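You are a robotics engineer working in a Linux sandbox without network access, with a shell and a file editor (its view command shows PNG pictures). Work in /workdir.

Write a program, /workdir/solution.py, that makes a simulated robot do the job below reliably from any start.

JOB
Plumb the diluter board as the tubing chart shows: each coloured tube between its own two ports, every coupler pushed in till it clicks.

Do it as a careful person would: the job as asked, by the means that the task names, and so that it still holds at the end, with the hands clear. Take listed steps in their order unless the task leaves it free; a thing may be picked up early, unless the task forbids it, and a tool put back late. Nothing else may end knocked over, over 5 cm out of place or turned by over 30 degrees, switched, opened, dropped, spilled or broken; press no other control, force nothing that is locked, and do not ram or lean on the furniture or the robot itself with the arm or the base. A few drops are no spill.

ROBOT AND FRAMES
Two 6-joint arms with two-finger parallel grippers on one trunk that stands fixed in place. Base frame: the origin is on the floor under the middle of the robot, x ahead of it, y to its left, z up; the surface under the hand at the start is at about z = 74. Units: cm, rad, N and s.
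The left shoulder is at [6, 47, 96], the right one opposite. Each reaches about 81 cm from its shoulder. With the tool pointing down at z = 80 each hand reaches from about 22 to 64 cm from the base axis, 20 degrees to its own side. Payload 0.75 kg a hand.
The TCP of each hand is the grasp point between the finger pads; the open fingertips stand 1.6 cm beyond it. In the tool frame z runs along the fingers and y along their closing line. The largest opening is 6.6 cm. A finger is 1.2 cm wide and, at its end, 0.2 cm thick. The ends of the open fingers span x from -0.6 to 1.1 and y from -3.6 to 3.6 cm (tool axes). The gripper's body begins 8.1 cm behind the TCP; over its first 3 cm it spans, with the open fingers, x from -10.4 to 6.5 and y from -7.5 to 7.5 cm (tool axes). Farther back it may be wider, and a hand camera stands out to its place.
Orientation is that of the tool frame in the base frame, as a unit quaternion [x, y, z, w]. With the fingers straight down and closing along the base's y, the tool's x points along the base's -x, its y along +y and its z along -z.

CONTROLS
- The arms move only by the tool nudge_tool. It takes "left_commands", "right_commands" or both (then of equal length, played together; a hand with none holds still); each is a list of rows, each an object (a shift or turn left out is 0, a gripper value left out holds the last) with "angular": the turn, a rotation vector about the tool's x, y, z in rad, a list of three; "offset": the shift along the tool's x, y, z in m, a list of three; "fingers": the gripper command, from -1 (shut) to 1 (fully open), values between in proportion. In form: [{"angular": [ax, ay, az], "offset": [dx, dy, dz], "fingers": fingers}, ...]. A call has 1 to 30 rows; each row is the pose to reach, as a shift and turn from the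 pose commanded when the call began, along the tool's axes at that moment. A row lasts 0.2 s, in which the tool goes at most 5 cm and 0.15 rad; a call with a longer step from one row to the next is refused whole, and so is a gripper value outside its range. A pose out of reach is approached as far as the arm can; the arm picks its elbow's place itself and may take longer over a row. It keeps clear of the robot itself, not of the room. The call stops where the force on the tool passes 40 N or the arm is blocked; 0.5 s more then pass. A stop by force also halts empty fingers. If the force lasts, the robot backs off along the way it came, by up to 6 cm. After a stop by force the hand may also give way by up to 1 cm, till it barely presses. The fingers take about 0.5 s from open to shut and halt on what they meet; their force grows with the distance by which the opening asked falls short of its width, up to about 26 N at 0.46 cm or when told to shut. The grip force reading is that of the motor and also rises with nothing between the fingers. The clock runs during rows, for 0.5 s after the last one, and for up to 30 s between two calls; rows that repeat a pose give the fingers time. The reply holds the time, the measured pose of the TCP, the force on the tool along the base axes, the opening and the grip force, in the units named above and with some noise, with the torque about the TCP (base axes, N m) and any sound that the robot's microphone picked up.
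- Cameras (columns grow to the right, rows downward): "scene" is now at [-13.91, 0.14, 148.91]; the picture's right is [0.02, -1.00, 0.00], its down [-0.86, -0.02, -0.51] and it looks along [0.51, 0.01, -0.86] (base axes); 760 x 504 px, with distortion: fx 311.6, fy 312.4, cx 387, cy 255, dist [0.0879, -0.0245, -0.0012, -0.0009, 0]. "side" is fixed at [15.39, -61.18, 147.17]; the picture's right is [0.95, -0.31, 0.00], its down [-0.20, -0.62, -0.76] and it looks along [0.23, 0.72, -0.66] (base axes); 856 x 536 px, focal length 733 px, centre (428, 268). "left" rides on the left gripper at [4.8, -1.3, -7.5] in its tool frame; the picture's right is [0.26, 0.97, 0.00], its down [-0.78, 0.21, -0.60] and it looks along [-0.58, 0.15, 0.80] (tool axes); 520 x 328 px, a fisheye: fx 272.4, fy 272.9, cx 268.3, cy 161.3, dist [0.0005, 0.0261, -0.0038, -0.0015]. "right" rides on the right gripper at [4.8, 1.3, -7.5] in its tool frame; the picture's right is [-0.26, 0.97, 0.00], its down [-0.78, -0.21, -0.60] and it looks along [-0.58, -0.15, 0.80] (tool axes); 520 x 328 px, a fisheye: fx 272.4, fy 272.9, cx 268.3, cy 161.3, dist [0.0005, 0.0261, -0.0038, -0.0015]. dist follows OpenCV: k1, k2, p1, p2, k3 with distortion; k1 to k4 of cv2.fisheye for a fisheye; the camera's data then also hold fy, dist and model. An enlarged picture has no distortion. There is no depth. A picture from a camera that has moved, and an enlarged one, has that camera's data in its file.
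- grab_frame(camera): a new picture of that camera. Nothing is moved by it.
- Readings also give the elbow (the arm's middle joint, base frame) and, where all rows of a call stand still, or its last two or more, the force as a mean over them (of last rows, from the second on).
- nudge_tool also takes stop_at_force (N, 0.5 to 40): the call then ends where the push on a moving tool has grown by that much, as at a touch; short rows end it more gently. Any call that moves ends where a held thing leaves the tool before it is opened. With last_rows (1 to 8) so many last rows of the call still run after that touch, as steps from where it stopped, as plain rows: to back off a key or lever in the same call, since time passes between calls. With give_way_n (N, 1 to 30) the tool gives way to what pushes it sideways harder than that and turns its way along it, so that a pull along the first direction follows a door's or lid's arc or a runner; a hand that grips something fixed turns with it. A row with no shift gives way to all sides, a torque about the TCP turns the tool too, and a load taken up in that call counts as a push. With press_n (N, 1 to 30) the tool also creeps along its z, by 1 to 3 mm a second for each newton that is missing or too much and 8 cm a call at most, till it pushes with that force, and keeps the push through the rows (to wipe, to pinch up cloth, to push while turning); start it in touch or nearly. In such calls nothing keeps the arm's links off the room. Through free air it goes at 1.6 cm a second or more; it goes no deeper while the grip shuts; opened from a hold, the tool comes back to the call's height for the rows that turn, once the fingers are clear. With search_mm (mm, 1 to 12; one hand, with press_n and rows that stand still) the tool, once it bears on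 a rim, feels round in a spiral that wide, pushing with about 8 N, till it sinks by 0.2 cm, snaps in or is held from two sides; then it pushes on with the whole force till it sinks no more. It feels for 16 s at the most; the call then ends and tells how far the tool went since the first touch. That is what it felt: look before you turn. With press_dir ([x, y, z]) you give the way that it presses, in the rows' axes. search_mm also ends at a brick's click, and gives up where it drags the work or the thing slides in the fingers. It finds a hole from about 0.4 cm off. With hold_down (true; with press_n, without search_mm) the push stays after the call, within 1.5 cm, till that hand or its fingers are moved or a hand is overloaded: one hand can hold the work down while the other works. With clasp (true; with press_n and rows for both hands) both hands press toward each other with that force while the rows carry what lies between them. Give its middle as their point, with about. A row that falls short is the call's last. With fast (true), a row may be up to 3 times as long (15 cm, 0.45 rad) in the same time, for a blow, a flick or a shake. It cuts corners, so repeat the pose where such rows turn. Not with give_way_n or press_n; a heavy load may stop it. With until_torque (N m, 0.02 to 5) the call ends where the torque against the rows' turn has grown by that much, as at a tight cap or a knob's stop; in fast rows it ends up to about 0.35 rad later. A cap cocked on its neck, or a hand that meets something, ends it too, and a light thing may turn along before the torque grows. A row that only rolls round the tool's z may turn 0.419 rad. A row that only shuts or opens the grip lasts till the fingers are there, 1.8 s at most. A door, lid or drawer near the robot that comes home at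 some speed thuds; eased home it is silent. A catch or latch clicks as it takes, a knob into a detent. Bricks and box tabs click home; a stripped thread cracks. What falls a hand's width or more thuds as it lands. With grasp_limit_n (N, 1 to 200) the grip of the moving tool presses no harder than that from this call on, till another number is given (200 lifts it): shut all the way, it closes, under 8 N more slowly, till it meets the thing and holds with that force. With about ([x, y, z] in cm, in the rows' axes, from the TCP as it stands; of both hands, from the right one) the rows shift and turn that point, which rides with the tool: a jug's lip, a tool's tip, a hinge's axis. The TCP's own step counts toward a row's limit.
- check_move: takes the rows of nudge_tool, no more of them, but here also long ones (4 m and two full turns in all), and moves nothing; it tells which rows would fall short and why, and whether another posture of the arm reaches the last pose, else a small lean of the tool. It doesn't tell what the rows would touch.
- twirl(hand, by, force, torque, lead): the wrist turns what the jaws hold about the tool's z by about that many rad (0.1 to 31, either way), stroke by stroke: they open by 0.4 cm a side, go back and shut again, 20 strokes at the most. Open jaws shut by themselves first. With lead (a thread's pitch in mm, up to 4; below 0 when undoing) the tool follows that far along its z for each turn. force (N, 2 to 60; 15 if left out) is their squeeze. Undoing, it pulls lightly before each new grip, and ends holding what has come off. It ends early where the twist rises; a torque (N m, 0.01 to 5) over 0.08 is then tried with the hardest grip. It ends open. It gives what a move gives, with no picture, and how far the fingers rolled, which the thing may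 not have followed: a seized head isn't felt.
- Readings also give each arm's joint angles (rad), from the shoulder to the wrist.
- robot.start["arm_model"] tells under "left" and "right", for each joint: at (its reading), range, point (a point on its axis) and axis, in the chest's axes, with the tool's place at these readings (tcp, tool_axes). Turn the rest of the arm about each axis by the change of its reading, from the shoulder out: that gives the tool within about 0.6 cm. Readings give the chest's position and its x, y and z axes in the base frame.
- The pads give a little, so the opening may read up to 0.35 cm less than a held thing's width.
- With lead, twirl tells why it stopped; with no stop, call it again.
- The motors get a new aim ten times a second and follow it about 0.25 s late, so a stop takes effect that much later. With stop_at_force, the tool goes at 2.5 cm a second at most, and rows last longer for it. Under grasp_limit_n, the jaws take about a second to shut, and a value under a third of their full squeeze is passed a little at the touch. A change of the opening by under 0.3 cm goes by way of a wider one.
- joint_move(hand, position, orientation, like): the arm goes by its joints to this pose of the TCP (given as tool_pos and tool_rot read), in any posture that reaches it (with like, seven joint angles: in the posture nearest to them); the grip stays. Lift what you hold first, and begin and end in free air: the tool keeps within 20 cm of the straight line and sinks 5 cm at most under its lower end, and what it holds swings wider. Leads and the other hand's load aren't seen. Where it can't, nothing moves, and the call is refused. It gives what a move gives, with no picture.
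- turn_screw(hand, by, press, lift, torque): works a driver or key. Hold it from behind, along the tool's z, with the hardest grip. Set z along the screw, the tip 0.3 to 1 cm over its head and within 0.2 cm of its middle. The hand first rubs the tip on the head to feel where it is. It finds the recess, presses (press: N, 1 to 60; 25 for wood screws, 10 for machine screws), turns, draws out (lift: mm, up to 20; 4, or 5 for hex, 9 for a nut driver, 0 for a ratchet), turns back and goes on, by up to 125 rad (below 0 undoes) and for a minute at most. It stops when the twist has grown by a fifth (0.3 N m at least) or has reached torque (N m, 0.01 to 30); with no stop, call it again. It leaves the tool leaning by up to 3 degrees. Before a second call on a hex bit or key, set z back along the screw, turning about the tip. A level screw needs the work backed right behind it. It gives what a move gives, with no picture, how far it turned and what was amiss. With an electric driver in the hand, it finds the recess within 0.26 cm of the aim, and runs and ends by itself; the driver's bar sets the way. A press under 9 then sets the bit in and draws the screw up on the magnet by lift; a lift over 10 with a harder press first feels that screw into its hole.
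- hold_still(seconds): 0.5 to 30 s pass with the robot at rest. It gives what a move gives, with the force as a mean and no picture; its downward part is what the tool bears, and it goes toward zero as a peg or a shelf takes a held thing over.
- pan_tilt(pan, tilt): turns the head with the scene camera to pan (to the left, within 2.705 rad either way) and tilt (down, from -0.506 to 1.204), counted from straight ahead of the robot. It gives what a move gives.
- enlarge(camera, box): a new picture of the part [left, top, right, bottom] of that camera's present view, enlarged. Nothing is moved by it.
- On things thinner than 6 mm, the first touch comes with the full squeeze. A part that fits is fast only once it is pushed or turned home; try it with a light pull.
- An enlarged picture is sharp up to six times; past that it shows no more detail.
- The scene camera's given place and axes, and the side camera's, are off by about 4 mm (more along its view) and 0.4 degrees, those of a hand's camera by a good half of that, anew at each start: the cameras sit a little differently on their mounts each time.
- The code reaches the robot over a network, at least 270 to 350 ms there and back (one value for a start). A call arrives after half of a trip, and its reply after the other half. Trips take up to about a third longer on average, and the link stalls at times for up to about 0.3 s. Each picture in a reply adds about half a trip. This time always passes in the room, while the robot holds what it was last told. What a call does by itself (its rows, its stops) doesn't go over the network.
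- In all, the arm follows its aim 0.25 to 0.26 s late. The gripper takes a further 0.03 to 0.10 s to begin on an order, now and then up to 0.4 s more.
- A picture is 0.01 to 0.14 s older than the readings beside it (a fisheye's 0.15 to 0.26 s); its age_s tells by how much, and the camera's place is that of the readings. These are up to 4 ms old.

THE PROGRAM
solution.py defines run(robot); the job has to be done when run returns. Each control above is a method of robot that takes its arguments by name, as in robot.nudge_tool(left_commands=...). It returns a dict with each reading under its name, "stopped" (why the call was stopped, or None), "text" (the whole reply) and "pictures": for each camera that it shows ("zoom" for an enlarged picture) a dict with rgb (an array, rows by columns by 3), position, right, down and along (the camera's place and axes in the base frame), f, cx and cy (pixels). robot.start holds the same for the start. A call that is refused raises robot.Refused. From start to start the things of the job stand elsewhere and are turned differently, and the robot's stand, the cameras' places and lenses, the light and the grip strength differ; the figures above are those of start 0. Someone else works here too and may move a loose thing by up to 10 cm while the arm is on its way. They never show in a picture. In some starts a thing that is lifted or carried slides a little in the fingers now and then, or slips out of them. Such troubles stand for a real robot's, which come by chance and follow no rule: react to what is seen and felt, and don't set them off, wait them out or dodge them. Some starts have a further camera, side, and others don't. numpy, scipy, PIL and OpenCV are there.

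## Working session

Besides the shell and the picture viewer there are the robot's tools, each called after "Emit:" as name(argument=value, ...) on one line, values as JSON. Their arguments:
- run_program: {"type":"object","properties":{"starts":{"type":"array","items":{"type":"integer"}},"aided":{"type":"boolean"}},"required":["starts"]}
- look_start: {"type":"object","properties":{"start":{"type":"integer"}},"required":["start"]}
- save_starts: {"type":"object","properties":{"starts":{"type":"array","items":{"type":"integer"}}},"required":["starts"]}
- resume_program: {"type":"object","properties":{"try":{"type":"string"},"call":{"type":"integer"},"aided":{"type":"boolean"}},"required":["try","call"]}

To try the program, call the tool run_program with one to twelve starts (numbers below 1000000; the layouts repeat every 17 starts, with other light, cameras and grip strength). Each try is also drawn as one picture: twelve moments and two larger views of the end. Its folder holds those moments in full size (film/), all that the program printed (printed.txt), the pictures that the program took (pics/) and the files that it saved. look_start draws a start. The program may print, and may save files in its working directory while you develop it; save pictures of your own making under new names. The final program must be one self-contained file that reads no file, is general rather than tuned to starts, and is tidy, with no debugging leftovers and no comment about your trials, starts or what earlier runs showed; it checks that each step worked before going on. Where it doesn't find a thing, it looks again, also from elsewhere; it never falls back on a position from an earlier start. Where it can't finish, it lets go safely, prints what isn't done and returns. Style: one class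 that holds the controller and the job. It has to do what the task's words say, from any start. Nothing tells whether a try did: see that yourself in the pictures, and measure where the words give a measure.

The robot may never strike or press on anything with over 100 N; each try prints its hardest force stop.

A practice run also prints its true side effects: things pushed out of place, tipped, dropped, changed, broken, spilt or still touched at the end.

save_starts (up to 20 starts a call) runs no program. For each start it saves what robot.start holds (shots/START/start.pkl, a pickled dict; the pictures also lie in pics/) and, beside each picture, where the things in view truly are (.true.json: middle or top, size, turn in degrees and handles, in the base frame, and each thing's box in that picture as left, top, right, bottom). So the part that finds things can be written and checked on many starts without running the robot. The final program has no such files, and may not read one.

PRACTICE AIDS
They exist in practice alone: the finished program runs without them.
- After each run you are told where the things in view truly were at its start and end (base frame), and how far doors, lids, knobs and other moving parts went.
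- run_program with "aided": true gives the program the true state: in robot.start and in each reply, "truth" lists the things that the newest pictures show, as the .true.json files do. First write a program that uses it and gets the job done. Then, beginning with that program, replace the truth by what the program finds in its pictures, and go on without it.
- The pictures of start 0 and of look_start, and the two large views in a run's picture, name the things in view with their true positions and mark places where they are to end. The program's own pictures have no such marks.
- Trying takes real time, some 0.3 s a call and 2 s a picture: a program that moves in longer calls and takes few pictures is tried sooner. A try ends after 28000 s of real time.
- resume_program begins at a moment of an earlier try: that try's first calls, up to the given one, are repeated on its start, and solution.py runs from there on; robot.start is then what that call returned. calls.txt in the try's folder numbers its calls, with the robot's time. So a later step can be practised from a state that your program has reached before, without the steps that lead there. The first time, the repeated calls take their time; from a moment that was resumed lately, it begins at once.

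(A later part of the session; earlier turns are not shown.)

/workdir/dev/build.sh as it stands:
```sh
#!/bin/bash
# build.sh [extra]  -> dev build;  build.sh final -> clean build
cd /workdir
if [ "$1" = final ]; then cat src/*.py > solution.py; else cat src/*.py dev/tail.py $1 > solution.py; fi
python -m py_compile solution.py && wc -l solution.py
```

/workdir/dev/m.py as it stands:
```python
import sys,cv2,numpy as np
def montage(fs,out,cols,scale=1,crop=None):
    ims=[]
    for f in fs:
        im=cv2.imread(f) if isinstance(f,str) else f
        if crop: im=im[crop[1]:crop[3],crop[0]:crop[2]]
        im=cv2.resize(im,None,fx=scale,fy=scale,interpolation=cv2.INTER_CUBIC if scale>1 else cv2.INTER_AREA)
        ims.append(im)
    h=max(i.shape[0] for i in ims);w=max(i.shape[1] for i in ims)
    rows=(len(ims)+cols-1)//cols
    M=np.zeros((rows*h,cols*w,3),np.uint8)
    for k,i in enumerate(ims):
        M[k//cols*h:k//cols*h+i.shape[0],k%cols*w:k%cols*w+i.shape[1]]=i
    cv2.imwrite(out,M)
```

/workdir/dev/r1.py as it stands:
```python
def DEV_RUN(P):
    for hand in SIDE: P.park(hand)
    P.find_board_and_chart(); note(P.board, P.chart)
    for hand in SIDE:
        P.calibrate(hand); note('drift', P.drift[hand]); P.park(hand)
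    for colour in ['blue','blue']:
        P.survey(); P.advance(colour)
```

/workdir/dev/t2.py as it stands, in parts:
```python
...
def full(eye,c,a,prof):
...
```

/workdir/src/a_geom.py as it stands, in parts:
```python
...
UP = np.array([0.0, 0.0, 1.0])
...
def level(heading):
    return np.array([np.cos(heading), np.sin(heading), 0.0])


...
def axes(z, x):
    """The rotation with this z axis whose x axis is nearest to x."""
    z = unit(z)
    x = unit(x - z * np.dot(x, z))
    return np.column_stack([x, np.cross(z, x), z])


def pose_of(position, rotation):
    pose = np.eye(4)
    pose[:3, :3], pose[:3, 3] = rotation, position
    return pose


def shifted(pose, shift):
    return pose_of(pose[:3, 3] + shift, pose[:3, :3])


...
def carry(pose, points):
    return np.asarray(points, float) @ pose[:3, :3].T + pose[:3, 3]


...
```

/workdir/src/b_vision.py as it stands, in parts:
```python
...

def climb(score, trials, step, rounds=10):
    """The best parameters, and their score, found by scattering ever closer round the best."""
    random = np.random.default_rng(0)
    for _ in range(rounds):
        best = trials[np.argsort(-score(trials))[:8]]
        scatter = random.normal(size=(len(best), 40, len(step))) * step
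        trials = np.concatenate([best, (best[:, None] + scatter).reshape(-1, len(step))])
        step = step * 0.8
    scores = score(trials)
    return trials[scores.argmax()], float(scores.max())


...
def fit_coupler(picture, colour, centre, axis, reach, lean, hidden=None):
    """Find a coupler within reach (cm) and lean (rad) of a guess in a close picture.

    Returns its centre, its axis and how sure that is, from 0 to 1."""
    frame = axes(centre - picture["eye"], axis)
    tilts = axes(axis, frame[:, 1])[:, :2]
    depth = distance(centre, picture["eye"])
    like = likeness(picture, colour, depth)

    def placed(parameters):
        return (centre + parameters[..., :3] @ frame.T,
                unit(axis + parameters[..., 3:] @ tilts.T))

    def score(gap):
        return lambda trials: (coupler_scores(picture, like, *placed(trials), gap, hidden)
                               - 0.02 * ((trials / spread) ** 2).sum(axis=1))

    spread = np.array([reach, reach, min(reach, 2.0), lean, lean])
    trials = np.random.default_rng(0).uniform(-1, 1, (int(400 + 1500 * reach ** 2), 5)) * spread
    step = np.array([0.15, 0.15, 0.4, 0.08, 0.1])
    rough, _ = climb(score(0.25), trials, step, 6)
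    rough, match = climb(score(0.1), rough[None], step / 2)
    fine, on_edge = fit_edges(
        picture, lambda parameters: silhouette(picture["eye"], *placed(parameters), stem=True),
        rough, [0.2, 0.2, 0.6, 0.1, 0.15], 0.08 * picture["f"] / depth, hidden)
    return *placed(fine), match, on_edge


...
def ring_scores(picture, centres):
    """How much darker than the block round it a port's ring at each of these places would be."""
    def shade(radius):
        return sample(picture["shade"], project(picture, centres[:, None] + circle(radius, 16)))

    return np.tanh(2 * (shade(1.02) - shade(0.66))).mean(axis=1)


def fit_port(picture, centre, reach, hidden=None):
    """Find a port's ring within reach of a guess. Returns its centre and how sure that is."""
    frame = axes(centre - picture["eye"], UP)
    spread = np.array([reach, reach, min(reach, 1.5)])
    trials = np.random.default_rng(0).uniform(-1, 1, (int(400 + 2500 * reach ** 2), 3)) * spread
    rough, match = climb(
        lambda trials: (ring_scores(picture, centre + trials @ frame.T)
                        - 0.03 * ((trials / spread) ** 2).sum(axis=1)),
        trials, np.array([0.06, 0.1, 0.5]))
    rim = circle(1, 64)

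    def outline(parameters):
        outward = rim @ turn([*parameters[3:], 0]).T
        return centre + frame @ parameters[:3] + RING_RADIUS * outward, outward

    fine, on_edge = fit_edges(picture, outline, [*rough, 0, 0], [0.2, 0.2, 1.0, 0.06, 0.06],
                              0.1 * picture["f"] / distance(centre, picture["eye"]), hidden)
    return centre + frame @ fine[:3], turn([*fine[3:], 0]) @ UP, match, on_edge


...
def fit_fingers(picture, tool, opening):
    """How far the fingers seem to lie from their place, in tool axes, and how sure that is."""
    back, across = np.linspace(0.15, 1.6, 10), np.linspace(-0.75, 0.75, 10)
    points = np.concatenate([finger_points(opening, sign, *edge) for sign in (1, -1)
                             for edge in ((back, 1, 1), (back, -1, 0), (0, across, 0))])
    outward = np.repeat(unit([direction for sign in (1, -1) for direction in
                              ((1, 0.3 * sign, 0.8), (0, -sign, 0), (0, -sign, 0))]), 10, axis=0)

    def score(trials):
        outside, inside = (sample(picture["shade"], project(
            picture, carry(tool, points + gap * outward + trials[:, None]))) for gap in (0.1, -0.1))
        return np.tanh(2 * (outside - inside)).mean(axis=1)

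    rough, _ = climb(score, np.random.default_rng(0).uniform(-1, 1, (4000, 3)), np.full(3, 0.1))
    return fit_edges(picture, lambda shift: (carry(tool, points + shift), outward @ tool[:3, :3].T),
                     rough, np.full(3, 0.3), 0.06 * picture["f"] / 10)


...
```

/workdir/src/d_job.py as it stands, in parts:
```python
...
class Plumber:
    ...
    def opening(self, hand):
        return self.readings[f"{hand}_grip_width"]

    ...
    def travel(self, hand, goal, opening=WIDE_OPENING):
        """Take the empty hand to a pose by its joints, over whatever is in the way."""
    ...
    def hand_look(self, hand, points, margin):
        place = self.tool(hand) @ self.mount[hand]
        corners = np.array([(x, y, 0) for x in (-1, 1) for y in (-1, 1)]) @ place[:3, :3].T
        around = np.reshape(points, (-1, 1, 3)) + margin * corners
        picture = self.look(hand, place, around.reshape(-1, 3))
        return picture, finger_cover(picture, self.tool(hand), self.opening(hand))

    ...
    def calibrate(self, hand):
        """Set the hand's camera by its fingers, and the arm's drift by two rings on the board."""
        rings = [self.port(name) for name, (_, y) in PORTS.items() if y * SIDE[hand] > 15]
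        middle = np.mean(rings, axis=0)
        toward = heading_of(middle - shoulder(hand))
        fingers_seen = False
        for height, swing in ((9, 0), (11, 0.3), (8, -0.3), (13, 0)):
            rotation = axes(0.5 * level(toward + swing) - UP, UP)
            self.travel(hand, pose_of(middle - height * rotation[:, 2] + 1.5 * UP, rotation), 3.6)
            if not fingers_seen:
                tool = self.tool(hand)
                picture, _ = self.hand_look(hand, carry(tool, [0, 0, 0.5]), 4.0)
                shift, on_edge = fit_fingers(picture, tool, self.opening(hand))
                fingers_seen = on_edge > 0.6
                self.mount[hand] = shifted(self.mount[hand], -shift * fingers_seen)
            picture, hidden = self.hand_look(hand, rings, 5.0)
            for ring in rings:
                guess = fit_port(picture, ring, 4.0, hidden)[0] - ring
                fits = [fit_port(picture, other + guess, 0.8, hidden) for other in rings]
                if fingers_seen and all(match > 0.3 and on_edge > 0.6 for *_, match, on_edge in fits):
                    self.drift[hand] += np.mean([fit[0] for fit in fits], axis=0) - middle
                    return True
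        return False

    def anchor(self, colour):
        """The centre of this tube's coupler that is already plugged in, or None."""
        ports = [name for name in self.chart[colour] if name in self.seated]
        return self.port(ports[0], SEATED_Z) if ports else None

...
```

Emit:
run_program(starts=[0,1,2,4], aided=true)

```text
start 0: the program ran to its end; ended at 26 s after 10 calls; force stops 0; side effects: none; picture: runs/011_start0/film.png
truly, at the start (base frame, cm): black tube middle [24.9, 11.6, 74.3]; black coupler middle [25.8, 30.6, 74.7], turned -3.0 degrees; black coupler middle [23.7, -7.3, 74.7], turned -3.0 degrees; blue tube middle [28.3, 4.3, 74.3]; blue coupler middle [27.8, 19.3, 74.7], turned 1.0 degrees; blue coupler middle [28.6, -10.7, 74.7], turned 1.0 degrees; green tube middle [32.4, 15.4, 74.4]; green coupler middle [34.0, 28.8, 74.7], turned -7.0 degrees; green coupler middle [30.6, 2.0, 74.7], turned -7.0 degrees; red tube middle [38.2, -5.2, 74.4]; red coupler middle [35.9, 7.1, 74.7], turned 10.0 degrees; red coupler middle [40.4, -17.5, 74.7], turned 10.0 degrees; yellow tube middle [40.1, 10.0, 74.4]; yellow coupler middle [39.7, 22.5, 74.7], turned 1.0 degrees; yellow coupler middle [40.3, -2.5, 74.7], turned 1.0 degrees
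truly, at the end (base frame, cm): black tube middle [24.9, 11.6, 74.3]; black coupler middle [25.8, 30.6, 74.7], turned -3.0 degrees; black coupler middle [23.7, -7.3, 74.7], turned -3.0 degrees; blue tube middle [28.3, 4.3, 74.3]; blue coupler middle [27.8, 19.3, 74.7], turned 1.0 degrees; blue coupler middle [28.6, -10.7, 74.7], turned 1.0 degrees; green tube middle [32.4, 15.4, 74.4]; green coupler middle [34.0, 28.8, 74.7], turned -7.0 degrees; green coupler middle [30.6, 2.0, 74.7], turned -7.0 degrees; red tube middle [38.2, -5.2, 74.4]; red coupler middle [35.9, 7.1, 74.7], turned 10.0 degrees; red coupler middle [40.4, -17.5, 74.7], turned 10.0 degrees; yellow tube middle [40.1, 10.0, 74.4]; yellow coupler middle [39.7, 22.5, 74.7], turned 1.0 degrees; yellow coupler middle [40.3, -2.5, 74.7], turned 1.0 degrees; thumb nut middle [41.7, -47.8, 82.8], turned -90.0 degrees
(picture["shade"], project(picture, centres[:, None] + circle(radius, 16)))
  File "solution.py", line 185, in sample
    return cv2.remap(image, pixels.astype(np.float32), None, cv2.INTER_LINEAR,
           ~~~~~~~~~^^^^^^^^^^^^^^^^^^^^^^^^^^^^^^^^^^^^^^^^^^^^^^^^^^^^^^^^^^
                     borderMode=cv2.BORDER_REPLICATE)
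                     ^^^^^^^^^^^^^^^^^^^^^^^^^^^^^^^^
cv2.error: OpenCV(4.12.0) /io/opencv/modules/imgproc/src/imgwarp.cpp:1713: error: (-215:Assertion failed) dst.cols < SHRT_MAX && dst.rows < SHRT_MAX && src.cols < SHRT_MAX && src.rows < SHRT_MAX in function 'remap'


t=24 calls=10 pics=4

start 1: the program ran to its end; ended at 25 s after 10 calls; force stops 0; side effects: none; picture: runs/011_start1/film.png
truly, at the start (base frame, cm): black tube middle [30.9, -5.6, 74.3]; black coupler middle [29.5, 13.4, 74.7], turned 4.0 degrees; black coupler middle [31.9, -24.6, 74.7], turned 4.0 degrees; blue tube middle [33.0, -1.4, 74.3]; blue coupler middle [33.2, 13.6, 74.7], turned -1.0 degrees; blue coupler middle [32.6, -16.4, 74.7], turned -1.0 degrees; green tube middle [37.0, 5.9, 74.4]; green coupler middle [37.4, 19.4, 74.7], turned -2.0 degrees; green coupler middle [36.4, -7.6, 74.7], turned -2.0 degrees; red tube middle [38.4, -6.3, 74.4]; red coupler middle [39.1, 6.2, 74.7], turned -4.0 degrees; red coupler middle [37.5, -18.7, 74.7], turned -4.0 degrees; yellow tube middle [43.5, 11.2, 74.4]; yellow coupler middle [44.5, 23.6, 74.7], turned -5.0 degrees; yellow coupler middle [42.5, -1.3, 74.7], turned -5.0 degrees
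truly, at the end (base frame, cm): black tube middle [30.9, -5.6, 74.3]; black coupler middle [29.5, 13.4, 74.7], turned 4.0 degrees; black coupler middle [31.9, -24.6, 74.7], turned 4.0 degrees; blue tube middle [33.0, -1.4, 74.3]; blue coupler middle [33.2, 13.6, 74.7], turned -1.0 degrees; blue coupler middle [32.6, -16.4, 74.7], turned -1.0 degrees; green tube middle [37.0, 5.9, 74.4]; green coupler middle [37.4, 19.4, 74.7], turned -2.0 degrees; green coupler middle [36.4, -7.6, 74.7], turned -2.0 degrees; red tube middle [38.4, -6.3, 74.4]; red coupler middle [39.1, 6.2, 74.7], turned -4.0 degrees; red coupler middle [37.5, -18.7, 74.7], turned -4.0 degrees; yellow tube middle [43.5, 11.2, 74.4]; yellow coupler middle [44.5, 23.6, 74.7], turned -5.0 degrees; yellow coupler middle [42.5, -1.3, 74.7], turned -5.0 degrees; thumb nut middle [46.7, -52.8, 82.8], turned -90.0 degrees
(picture["shade"], project(picture, centres[:, None] + circle(radius, 16)))
  File "solution.py", line 185, in sample
    return cv2.remap(image, pixels.astype(np.float32), None, cv2.INTER_LINEAR,
           ~~~~~~~~~^^^^^^^^^^^^^^^^^^^^^^^^^^^^^^^^^^^^^^^^^^^^^^^^^^^^^^^^^^
                     borderMode=cv2.BORDER_REPLICATE)
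                     ^^^^^^^^^^^^^^^^^^^^^^^^^^^^^^^^
cv2.error: OpenCV(4.12.0) /io/opencv/modules/imgproc/src/imgwarp.cpp:1713: error: (-215:Assertion failed) dst.cols < SHRT_MAX && dst.rows < SHRT_MAX && src.cols < SHRT_MAX && src.rows < SHRT_MAX in function 'remap'


t=24 calls=10 pics=4

start 2: the program ran to its end; ended at 24 s after 10 calls; force stops 0; side effects: none; picture: runs/011_start2/film.png
truly, at the start (base frame, cm): black tube middle [26.7, 1.8, 74.3]; black coupler middle [29.1, 20.6, 74.7], turned -8.0 degrees; black coupler middle [23.9, -17.0, 74.7], turned -8.0 degrees; blue tube middle [28.9, -10.0, 74.3]; blue coupler middle [29.2, 5.0, 74.7], turned -2.0 degrees; blue coupler middle [28.2, -25.0, 74.7], turned -2.0 degrees; green tube middle [31.8, -1.8, 74.4]; green coupler middle [30.3, 11.6, 74.7], turned 5.0 degrees; green coupler middle [32.9, -15.3, 74.7], turned 5.0 degrees; red tube middle [35.2, -9.6, 74.4]; red coupler middle [36.3, 2.9, 74.7], turned -5.0 degrees; red coupler middle [34.0, -22.0, 74.7], turned -5.0 degrees; yellow tube middle [39.0, -0.1, 74.4]; yellow coupler middle [37.1, 12.3, 74.7], turned 8.0 degrees; yellow coupler middle [40.7, -12.5, 74.7], turned 8.0 degrees; crusted mirror middle [52.5, -45.0, 76.0], turned -90.0 degrees
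truly, at the end (base frame, cm): black tube middle [26.7, 1.8, 74.3]; black coupler middle [29.1, 20.6, 74.7], turned -8.0 degrees; black coupler middle [23.9, -17.0, 74.7], turned -8.0 degrees; blue tube middle [28.9, -10.0, 74.3]; blue coupler middle [29.2, 5.0, 74.7], turned -2.0 degrees; blue coupler middle [28.2, -25.0, 74.7], turned -2.0 degrees; green tube middle [31.8, -1.8, 74.4]; green coupler middle [30.3, 11.6, 74.7], turned 5.0 degrees; green coupler middle [32.9, -15.3, 74.7], turned 5.0 degrees; red tube middle [35.2, -9.6, 74.4]; red coupler middle [36.3, 2.9, 74.7], turned -5.0 degrees; red coupler middle [34.0, -22.0, 74.7], turned -5.0 degrees; yellow tube middle [39.0, -0.1, 74.4]; yellow coupler middle [37.1, 12.3, 74.7], turned 8.0 degrees; yellow coupler middle [40.7, -12.5, 74.7], turned 8.0 degrees; thumb nut middle [41.7, -57.8, 82.8], turned -90.0 degrees
(picture["shade"], project(picture, centres[:, None] + circle(radius, 16)))
  File "solution.py", line 185, in sample
    return cv2.remap(image, pixels.astype(np.float32), None, cv2.INTER_LINEAR,
           ~~~~~~~~~^^^^^^^^^^^^^^^^^^^^^^^^^^^^^^^^^^^^^^^^^^^^^^^^^^^^^^^^^^
                     borderMode=cv2.BORDER_REPLICATE)
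                     ^^^^^^^^^^^^^^^^^^^^^^^^^^^^^^^^
cv2.error: OpenCV(4.12.0) /io/opencv/modules/imgproc/src/imgwarp.cpp:1713: error: (-215:Assertion failed) dst.cols < SHRT_MAX && dst.rows < SHRT_MAX && src.cols < SHRT_MAX && src.rows < SHRT_MAX in function 'remap'


t=23 calls=10 pics=4

start 4: the program ran to its end; ended at 26 s after 10 calls; force stops 0; side effects: none; picture: runs/011_start4/film.png
truly, at the start (base frame, cm): black tube middle [23.4, -1.1, 74.3]; black coupler middle [23.7, 17.9, 74.7], turned -1.0 degrees; black coupler middle [22.8, -20.1, 74.7], turned -1.0 degrees; blue tube middle [29.0, -3.4, 74.3]; blue coupler middle [27.3, 11.5, 74.7], turned 6.0 degrees; blue coupler middle [30.5, -18.4, 74.7], turned 6.0 degrees; green tube middle [30.2, 5.9, 74.4]; green coupler middle [28.0, 19.2, 74.7], turned 9.0 degrees; green coupler middle [32.1, -7.5, 74.7], turned 9.0 degrees; red tube middle [36.5, -5.4, 74.4]; red coupler middle [35.4, 7.1, 74.7], turned 5.0 degrees; red coupler middle [37.5, -17.8, 74.7], turned 5.0 degrees; yellow tube middle [40.1, 8.3, 74.4]; yellow coupler middle [41.4, 20.8, 74.7], turned -7.0 degrees; yellow coupler middle [38.6, -4.1, 74.7], turned -7.0 degrees; tubing chart middle [70.1, -10.0, 87.3], turned -90.0 degrees
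truly, at the end (base frame, cm): black tube middle [23.4, -1.1, 74.3]; black coupler middle [23.7, 17.9, 74.7], turned -1.0 degrees; black coupler middle [22.8, -20.1, 74.7], turned -1.0 degrees; blue tube middle [29.0, -3.4, 74.3]; blue coupler middle [27.3, 11.5, 74.7], turned 6.0 degrees; blue coupler middle [30.5, -18.4, 74.7], turned 6.0 degrees; green tube middle [30.2, 5.9, 74.4]; green coupler middle [28.0, 19.2, 74.7], turned 9.0 degrees; green coupler middle [32.1, -7.5, 74.7], turned 9.0 degrees; red tube middle [36.5, -5.4, 74.4]; red coupler middle [35.4, 7.1, 74.7], turned 5.0 degrees; red coupler middle [37.5, -17.8, 74.7], turned 5.0 degrees; yellow tube middle [40.1, 8.3, 74.4]; yellow coupler middle [41.4, 20.8, 74.7], turned -7.0 degrees; yellow coupler middle [38.6, -4.1, 74.7], turned -7.0 degrees; thumb nut middle [41.7, -52.8, 82.8], turned -90.0 degrees
(picture["shade"], project(picture, centres[:, None] + circle(radius, 16)))
  File "solution.py", line 185, in sample
    return cv2.remap(image, pixels.astype(np.float32), None, cv2.INTER_LINEAR,
           ~~~~~~~~~^^^^^^^^^^^^^^^^^^^^^^^^^^^^^^^^^^^^^^^^^^^^^^^^^^^^^^^^^^
                     borderMode=cv2.BORDER_REPLICATE)
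                     ^^^^^^^^^^^^^^^^^^^^^^^^^^^^^^^^
cv2.error: OpenCV(4.12.0) /io/opencv/modules/imgproc/src/imgwarp.cpp:1713: error: (-215:Assertion failed) dst.cols < SHRT_MAX && dst.rows < SHRT_MAX && src.cols < SHRT_MAX && src.rows < SHRT_MAX in function 'remap'


t=24 calls=10 pics=4
```

```bash
cd /workdir && head -20 runs/011_start0/trace.txt; python -c "
import sys; sys.path.insert(0,'dev')
from m import montage
montage([f'runs/011_start{s}/dbg/{i:03d}.jpg' for s in (0,1,2) for i in (3,4)],'view/a.png',2,0.8)"; python -c "
import cv2;print(cv2.imread('/workdir/runs/011_start0/dbg/004.jpg').shape)"
```

```text
   4.4 #1   follow l 17 to <[ 28.  45. 102.] z[ 0. -0. -1.]> err [-0.44 -0.03 -0.09] deg 0.57 w 5.00 F [ 4.3 -1.   2.5] 
  10.0 #2   follow r 24 to <[ 28. -45. 102.] z[ 0.  0. -1.]> err [-0.15  0.15 -0.16] deg 0.97 w 5.00 F [4.2 0.  2.5] 
  10.0 #2   > find_board_and_chart
  11.5 #6   < find_board_and_chart True (0.7s cpu)
  11.5 #6   <[50.37  5.96  0.  ] z[0. 0. 1.]> {blue:(filter in, splitter A), green:(filter out, valve in), red:(splitter B, capillary in), yellow:(mixer B, valve out), black:(mixer A, capillary out)}
  11.5 #6   > calibrate left
  24.4 #8     !! nudge_tool None left hand out of reach, approached as far as the arm can: row 15 (row 15: joint 6 at its end (1 is at the shoulder); short by 0.6 cm and 0.035 rad)
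  24.4 #8     follow l 45 to <[46.58 26.75 87.65] z[ 0.4  -0.2  -0.89]> err [0.49 0.74 0.09] deg 2.62 w 3.60 F [-5.2  2.9  0.9] 
  24.4 #9     fit_fingers pic3 ([ 0.13 -0.04  0.36], 0.82)
  24.4 #10  Traceback (most recent call last):
  File "solution.py", line 1316, in run
    try: (DEV_RUN(P) if 'DEV_RUN' in globals() else P.run())
          ~~~~~~~^^^
  File "solution.py", line 1324, in DEV_RUN
    P.calibrate(hand); note('drift', P.drift[hand]); P.park(hand)
    ~~~~~~~~~~~^^^^^^
  File "solution.py", line 1278, in g
    try: r = f(self, *a, **k)
             ~^^^^^^^^^^^^^^^
  File "solution.py", line 841, in calibrate
(520, 520, 3)
```

View /workdir/view/a.png

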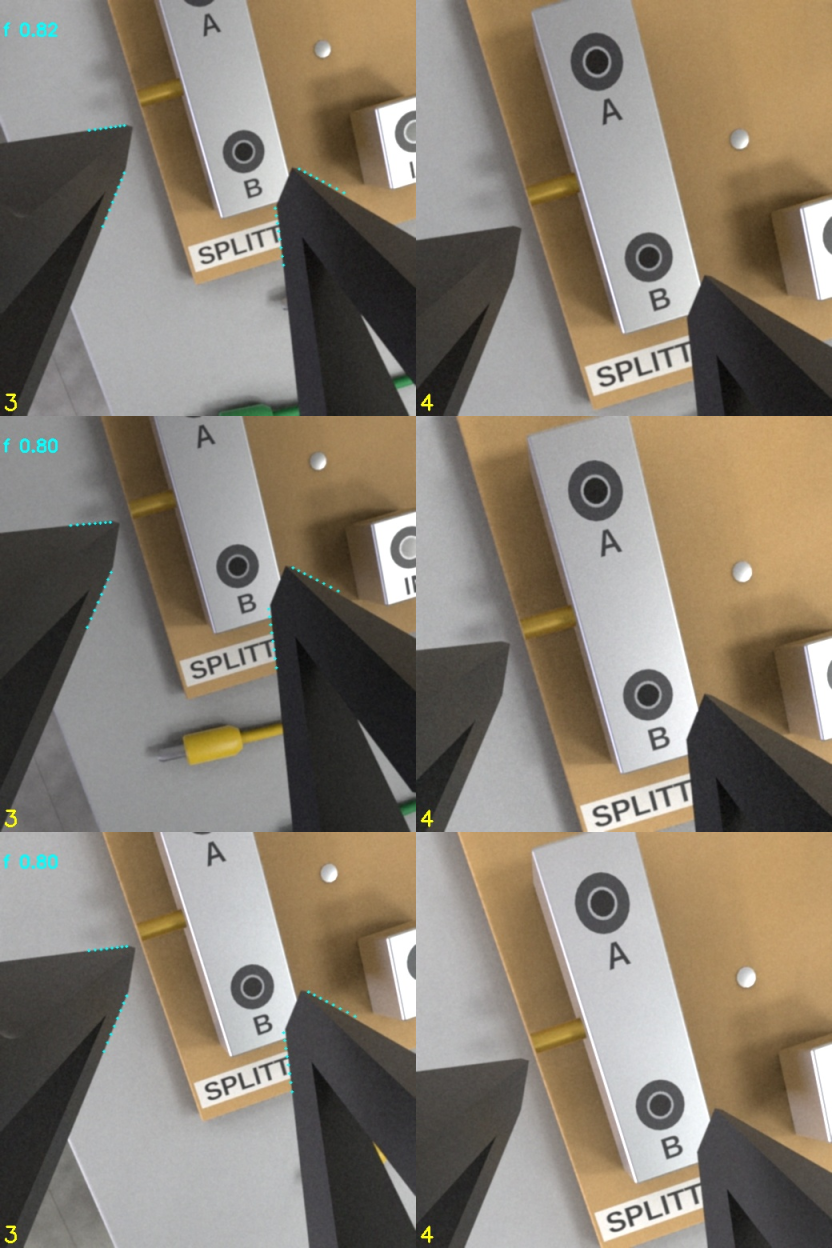

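```bash
cd /workdir && python - <<'EOF'
import re
p='src/d_job.py'; s=open(p).read()
old=s[s.index("        for height, swing in ((9, 0)"):s.index("    def anchor(self")]
new='''        for height, swing in ((7, 0), (9, 0.4), (6, -0.4), (11, 0)):
            self.travel(hand, pose_of(middle + height * UP + 1.5 * level(toward + swing),
                                      axes(-UP, -level(toward + swing))), 3.6)
            if not fingers_seen:
                tool = self.tool(hand)
                picture, _ = self.hand_look(hand, carry(tool, [0, 0, 0.5]), 4.0)
                shift, on_edge = fit_fingers(picture, tool, self.opening(hand))
                fingers_seen = on_edge > 0.6
                self.mount[hand] = shifted(self.mount[hand], -shift * fingers_seen)
            picture, hidden = self.hand_look(hand, rings, 5.0)
            guess, _ = climb(lambda trials: sum(ring_scores(picture, ring + trials) for ring in rings),
                             scattered([4, 4, 3], 20000), np.full(3, 0.15))
            fits = [fit_port(picture, ring + guess, 0.6, hidden) for ring in rings]
            if fingers_seen and all(match > 0.3 and on_edge > 0.6 for *_, match, on_edge in fits):
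                self.drift[hand] += np.mean([fit[0] for fit in fits], axis=0) - middle
                return True
        return False

'''
s=s.replace(old,new); open(p,'w').write(s)
p='src/b_vision.py'; s=open(p).read()
s=s.replace('''def climb(score''','''def scattered(spread, count):
    return np.random.default_rng(0).uniform(-1, 1, (int(count), len(spread))) * spread


def climb(score''')
s=s.replace("trials = np.random.default_rng(0).uniform(-1, 1, (int(400 + 1500 * reach ** 2), 5)) * spread","trials = scattered(spread, 400 + 1500 * reach ** 2)")
s=s.replace("trials = np.random.default_rng(0).uniform(-1, 1, (int(400 + 2500 * reach ** 2), 3)) * spread","trials = scattered(spread, 400 + 2500 * reach ** 2)")
s=s.replace("np.random.default_rng(0).uniform(-1, 1, (4000, 3))","scattered([1, 1, 1], 4000)")
open(p,'w').write(s)
EOF
dev/build.sh dev/r1.py
```

```text
1330 solution.py
```

Emit:
run_program(starts=[0,1], aided=true)

```text
start 0: the program ran to its end; ended at 152 s after 82 calls; force stops 0; side effects: none; picture: runs/012_start0/film.png
truly, at the start (base frame, cm): black tube middle [24.9, 11.6, 74.3]; black coupler middle [25.8, 30.6, 74.7], turned -3.0 degrees; black coupler middle [23.7, -7.3, 74.7], turned -3.0 degrees; blue tube middle [28.3, 4.3, 74.3]; blue coupler middle [27.8, 19.3, 74.7], turned 1.0 degrees; blue coupler middle [28.6, -10.7, 74.7], turned 1.0 degrees; green tube middle [32.4, 15.4, 74.4]; green coupler middle [34.0, 28.8, 74.7], turned -7.0 degrees; green coupler middle [30.6, 2.0, 74.7], turned -7.0 degrees; red tube middle [38.2, -5.2, 74.4]; red coupler middle [35.9, 7.1, 74.7], turned 10.0 degrees; red coupler middle [40.4, -17.5, 74.7], turned 10.0 degrees; yellow tube middle [40.1, 10.0, 74.4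]; yellow coupler middle [39.7, 22.5, 74.7], turned 1.0 degrees; yellow coupler middle [40.3, -2.5, 74.7], turned 1.0 degrees
truly, at the end (base frame, cm): black tube middle [24.9, 11.6, 74.3]; black coupler middle [25.8, 30.6, 74.7], turned -3.0 degrees; black coupler middle [23.7, -7.3, 74.7], turned -3.0 degrees; blue tube middle [51.9, 16.0, 83.8]; blue coupler middle [54.2, 25.0, 78.7], turned -65.0 degrees; blue coupler middle [48.3, 4.9, 76.9], turned -106.0 degrees; green tube middle [32.4, 15.4, 74.4]; green coupler middle [34.0, 28.8, 74.7], turned -7.0 degrees; green coupler middle [30.6, 2.0, 74.7], turned -7.0 degrees; red tube middle [38.2, -5.2, 74.4]; red coupler middle [35.9, 7.1, 74.7], turned 10.0 degrees; red coupler middle [40.4, -17.5, 74.7], turned 10.0 degrees; yellow tube middle [40.1, 10.0, 74.4]; yellow coupler middle [39.7, 22.5, 74.7], turned 1.0 degrees; yellow coupler middle [40.3, -2.5, 74.7], turned 1.0 degrees; thumb nut middle [41.7, -47.8, 82.8], turned -90.0 degrees
t=152 calls=82 pics=25

start 1: the program ran to its end; ended at 158 s after 80 calls; force stops 0; side effects: none; picture: runs/012_start1/film.png
truly, at the start (base frame, cm): black tube middle [30.9, -5.6, 74.3]; black coupler middle [29.5, 13.4, 74.7], turned 4.0 degrees; black coupler middle [31.9, -24.6, 74.7], turned 4.0 degrees; blue tube middle [33.0, -1.4, 74.3]; blue coupler middle [33.2, 13.6, 74.7], turned -1.0 degrees; blue coupler middle [32.6, -16.4, 74.7], turned -1.0 degrees; green tube middle [37.0, 5.9, 74.4]; green coupler middle [37.4, 19.4, 74.7], turned -2.0 degrees; green coupler middle [36.4, -7.6, 74.7], turned -2.0 degrees; red tube middle [38.4, -6.3, 74.4]; red coupler middle [39.1, 6.2, 74.7], turned -4.0 degrees; red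 coupler middle [37.5, -18.7, 74.7], turned -4.0 degrees; yellow tube middle [43.5, 11.2, 74.4]; yellow coupler middle [44.5, 23.6, 74.7], turned -5.0 degrees; yellow coupler middle [42.5, -1.3, 74.7], turned -5.0 degrees
truly, at the end (base frame, cm): black tube middle [30.9, -5.6, 74.3]; black coupler middle [29.5, 13.4, 74.7], turned 4.0 degrees; black coupler middle [31.9, -24.6, 74.7], turned 4.0 degrees; blue tube middle [52.7, 14.5, 83.6]; blue coupler middle [59.2, 20.0, 78.7], turned -45.0 degrees; blue coupler middle [43.8, 8.8, 75.7], turned 160.0 degrees; green tube middle [37.1, 5.9, 74.4]; green coupler middle [37.4, 19.4, 74.7], turned -1.0 degrees; green coupler middle [36.4, -7.5, 74.7], turned -3.0 degrees; red tube middle [38.4, -6.3, 74.4]; red coupler middle [39.1, 6.2, 74.7], turned -4.0 degrees; red coupler middle [37.5, -18.7, 74.7], turned -4.0 degrees; yellow tube middle [43.6, 11.1, 74.4]; yellow coupler middle [44.5, 23.6, 74.7], turned -4.0 degrees; yellow coupler middle [42.5, -1.3, 74.7], turned -6.0 degrees; thumb nut middle [46.7, -52.8, 82.8], turned -90.0 degrees
t=158 calls=80 pics=23
```

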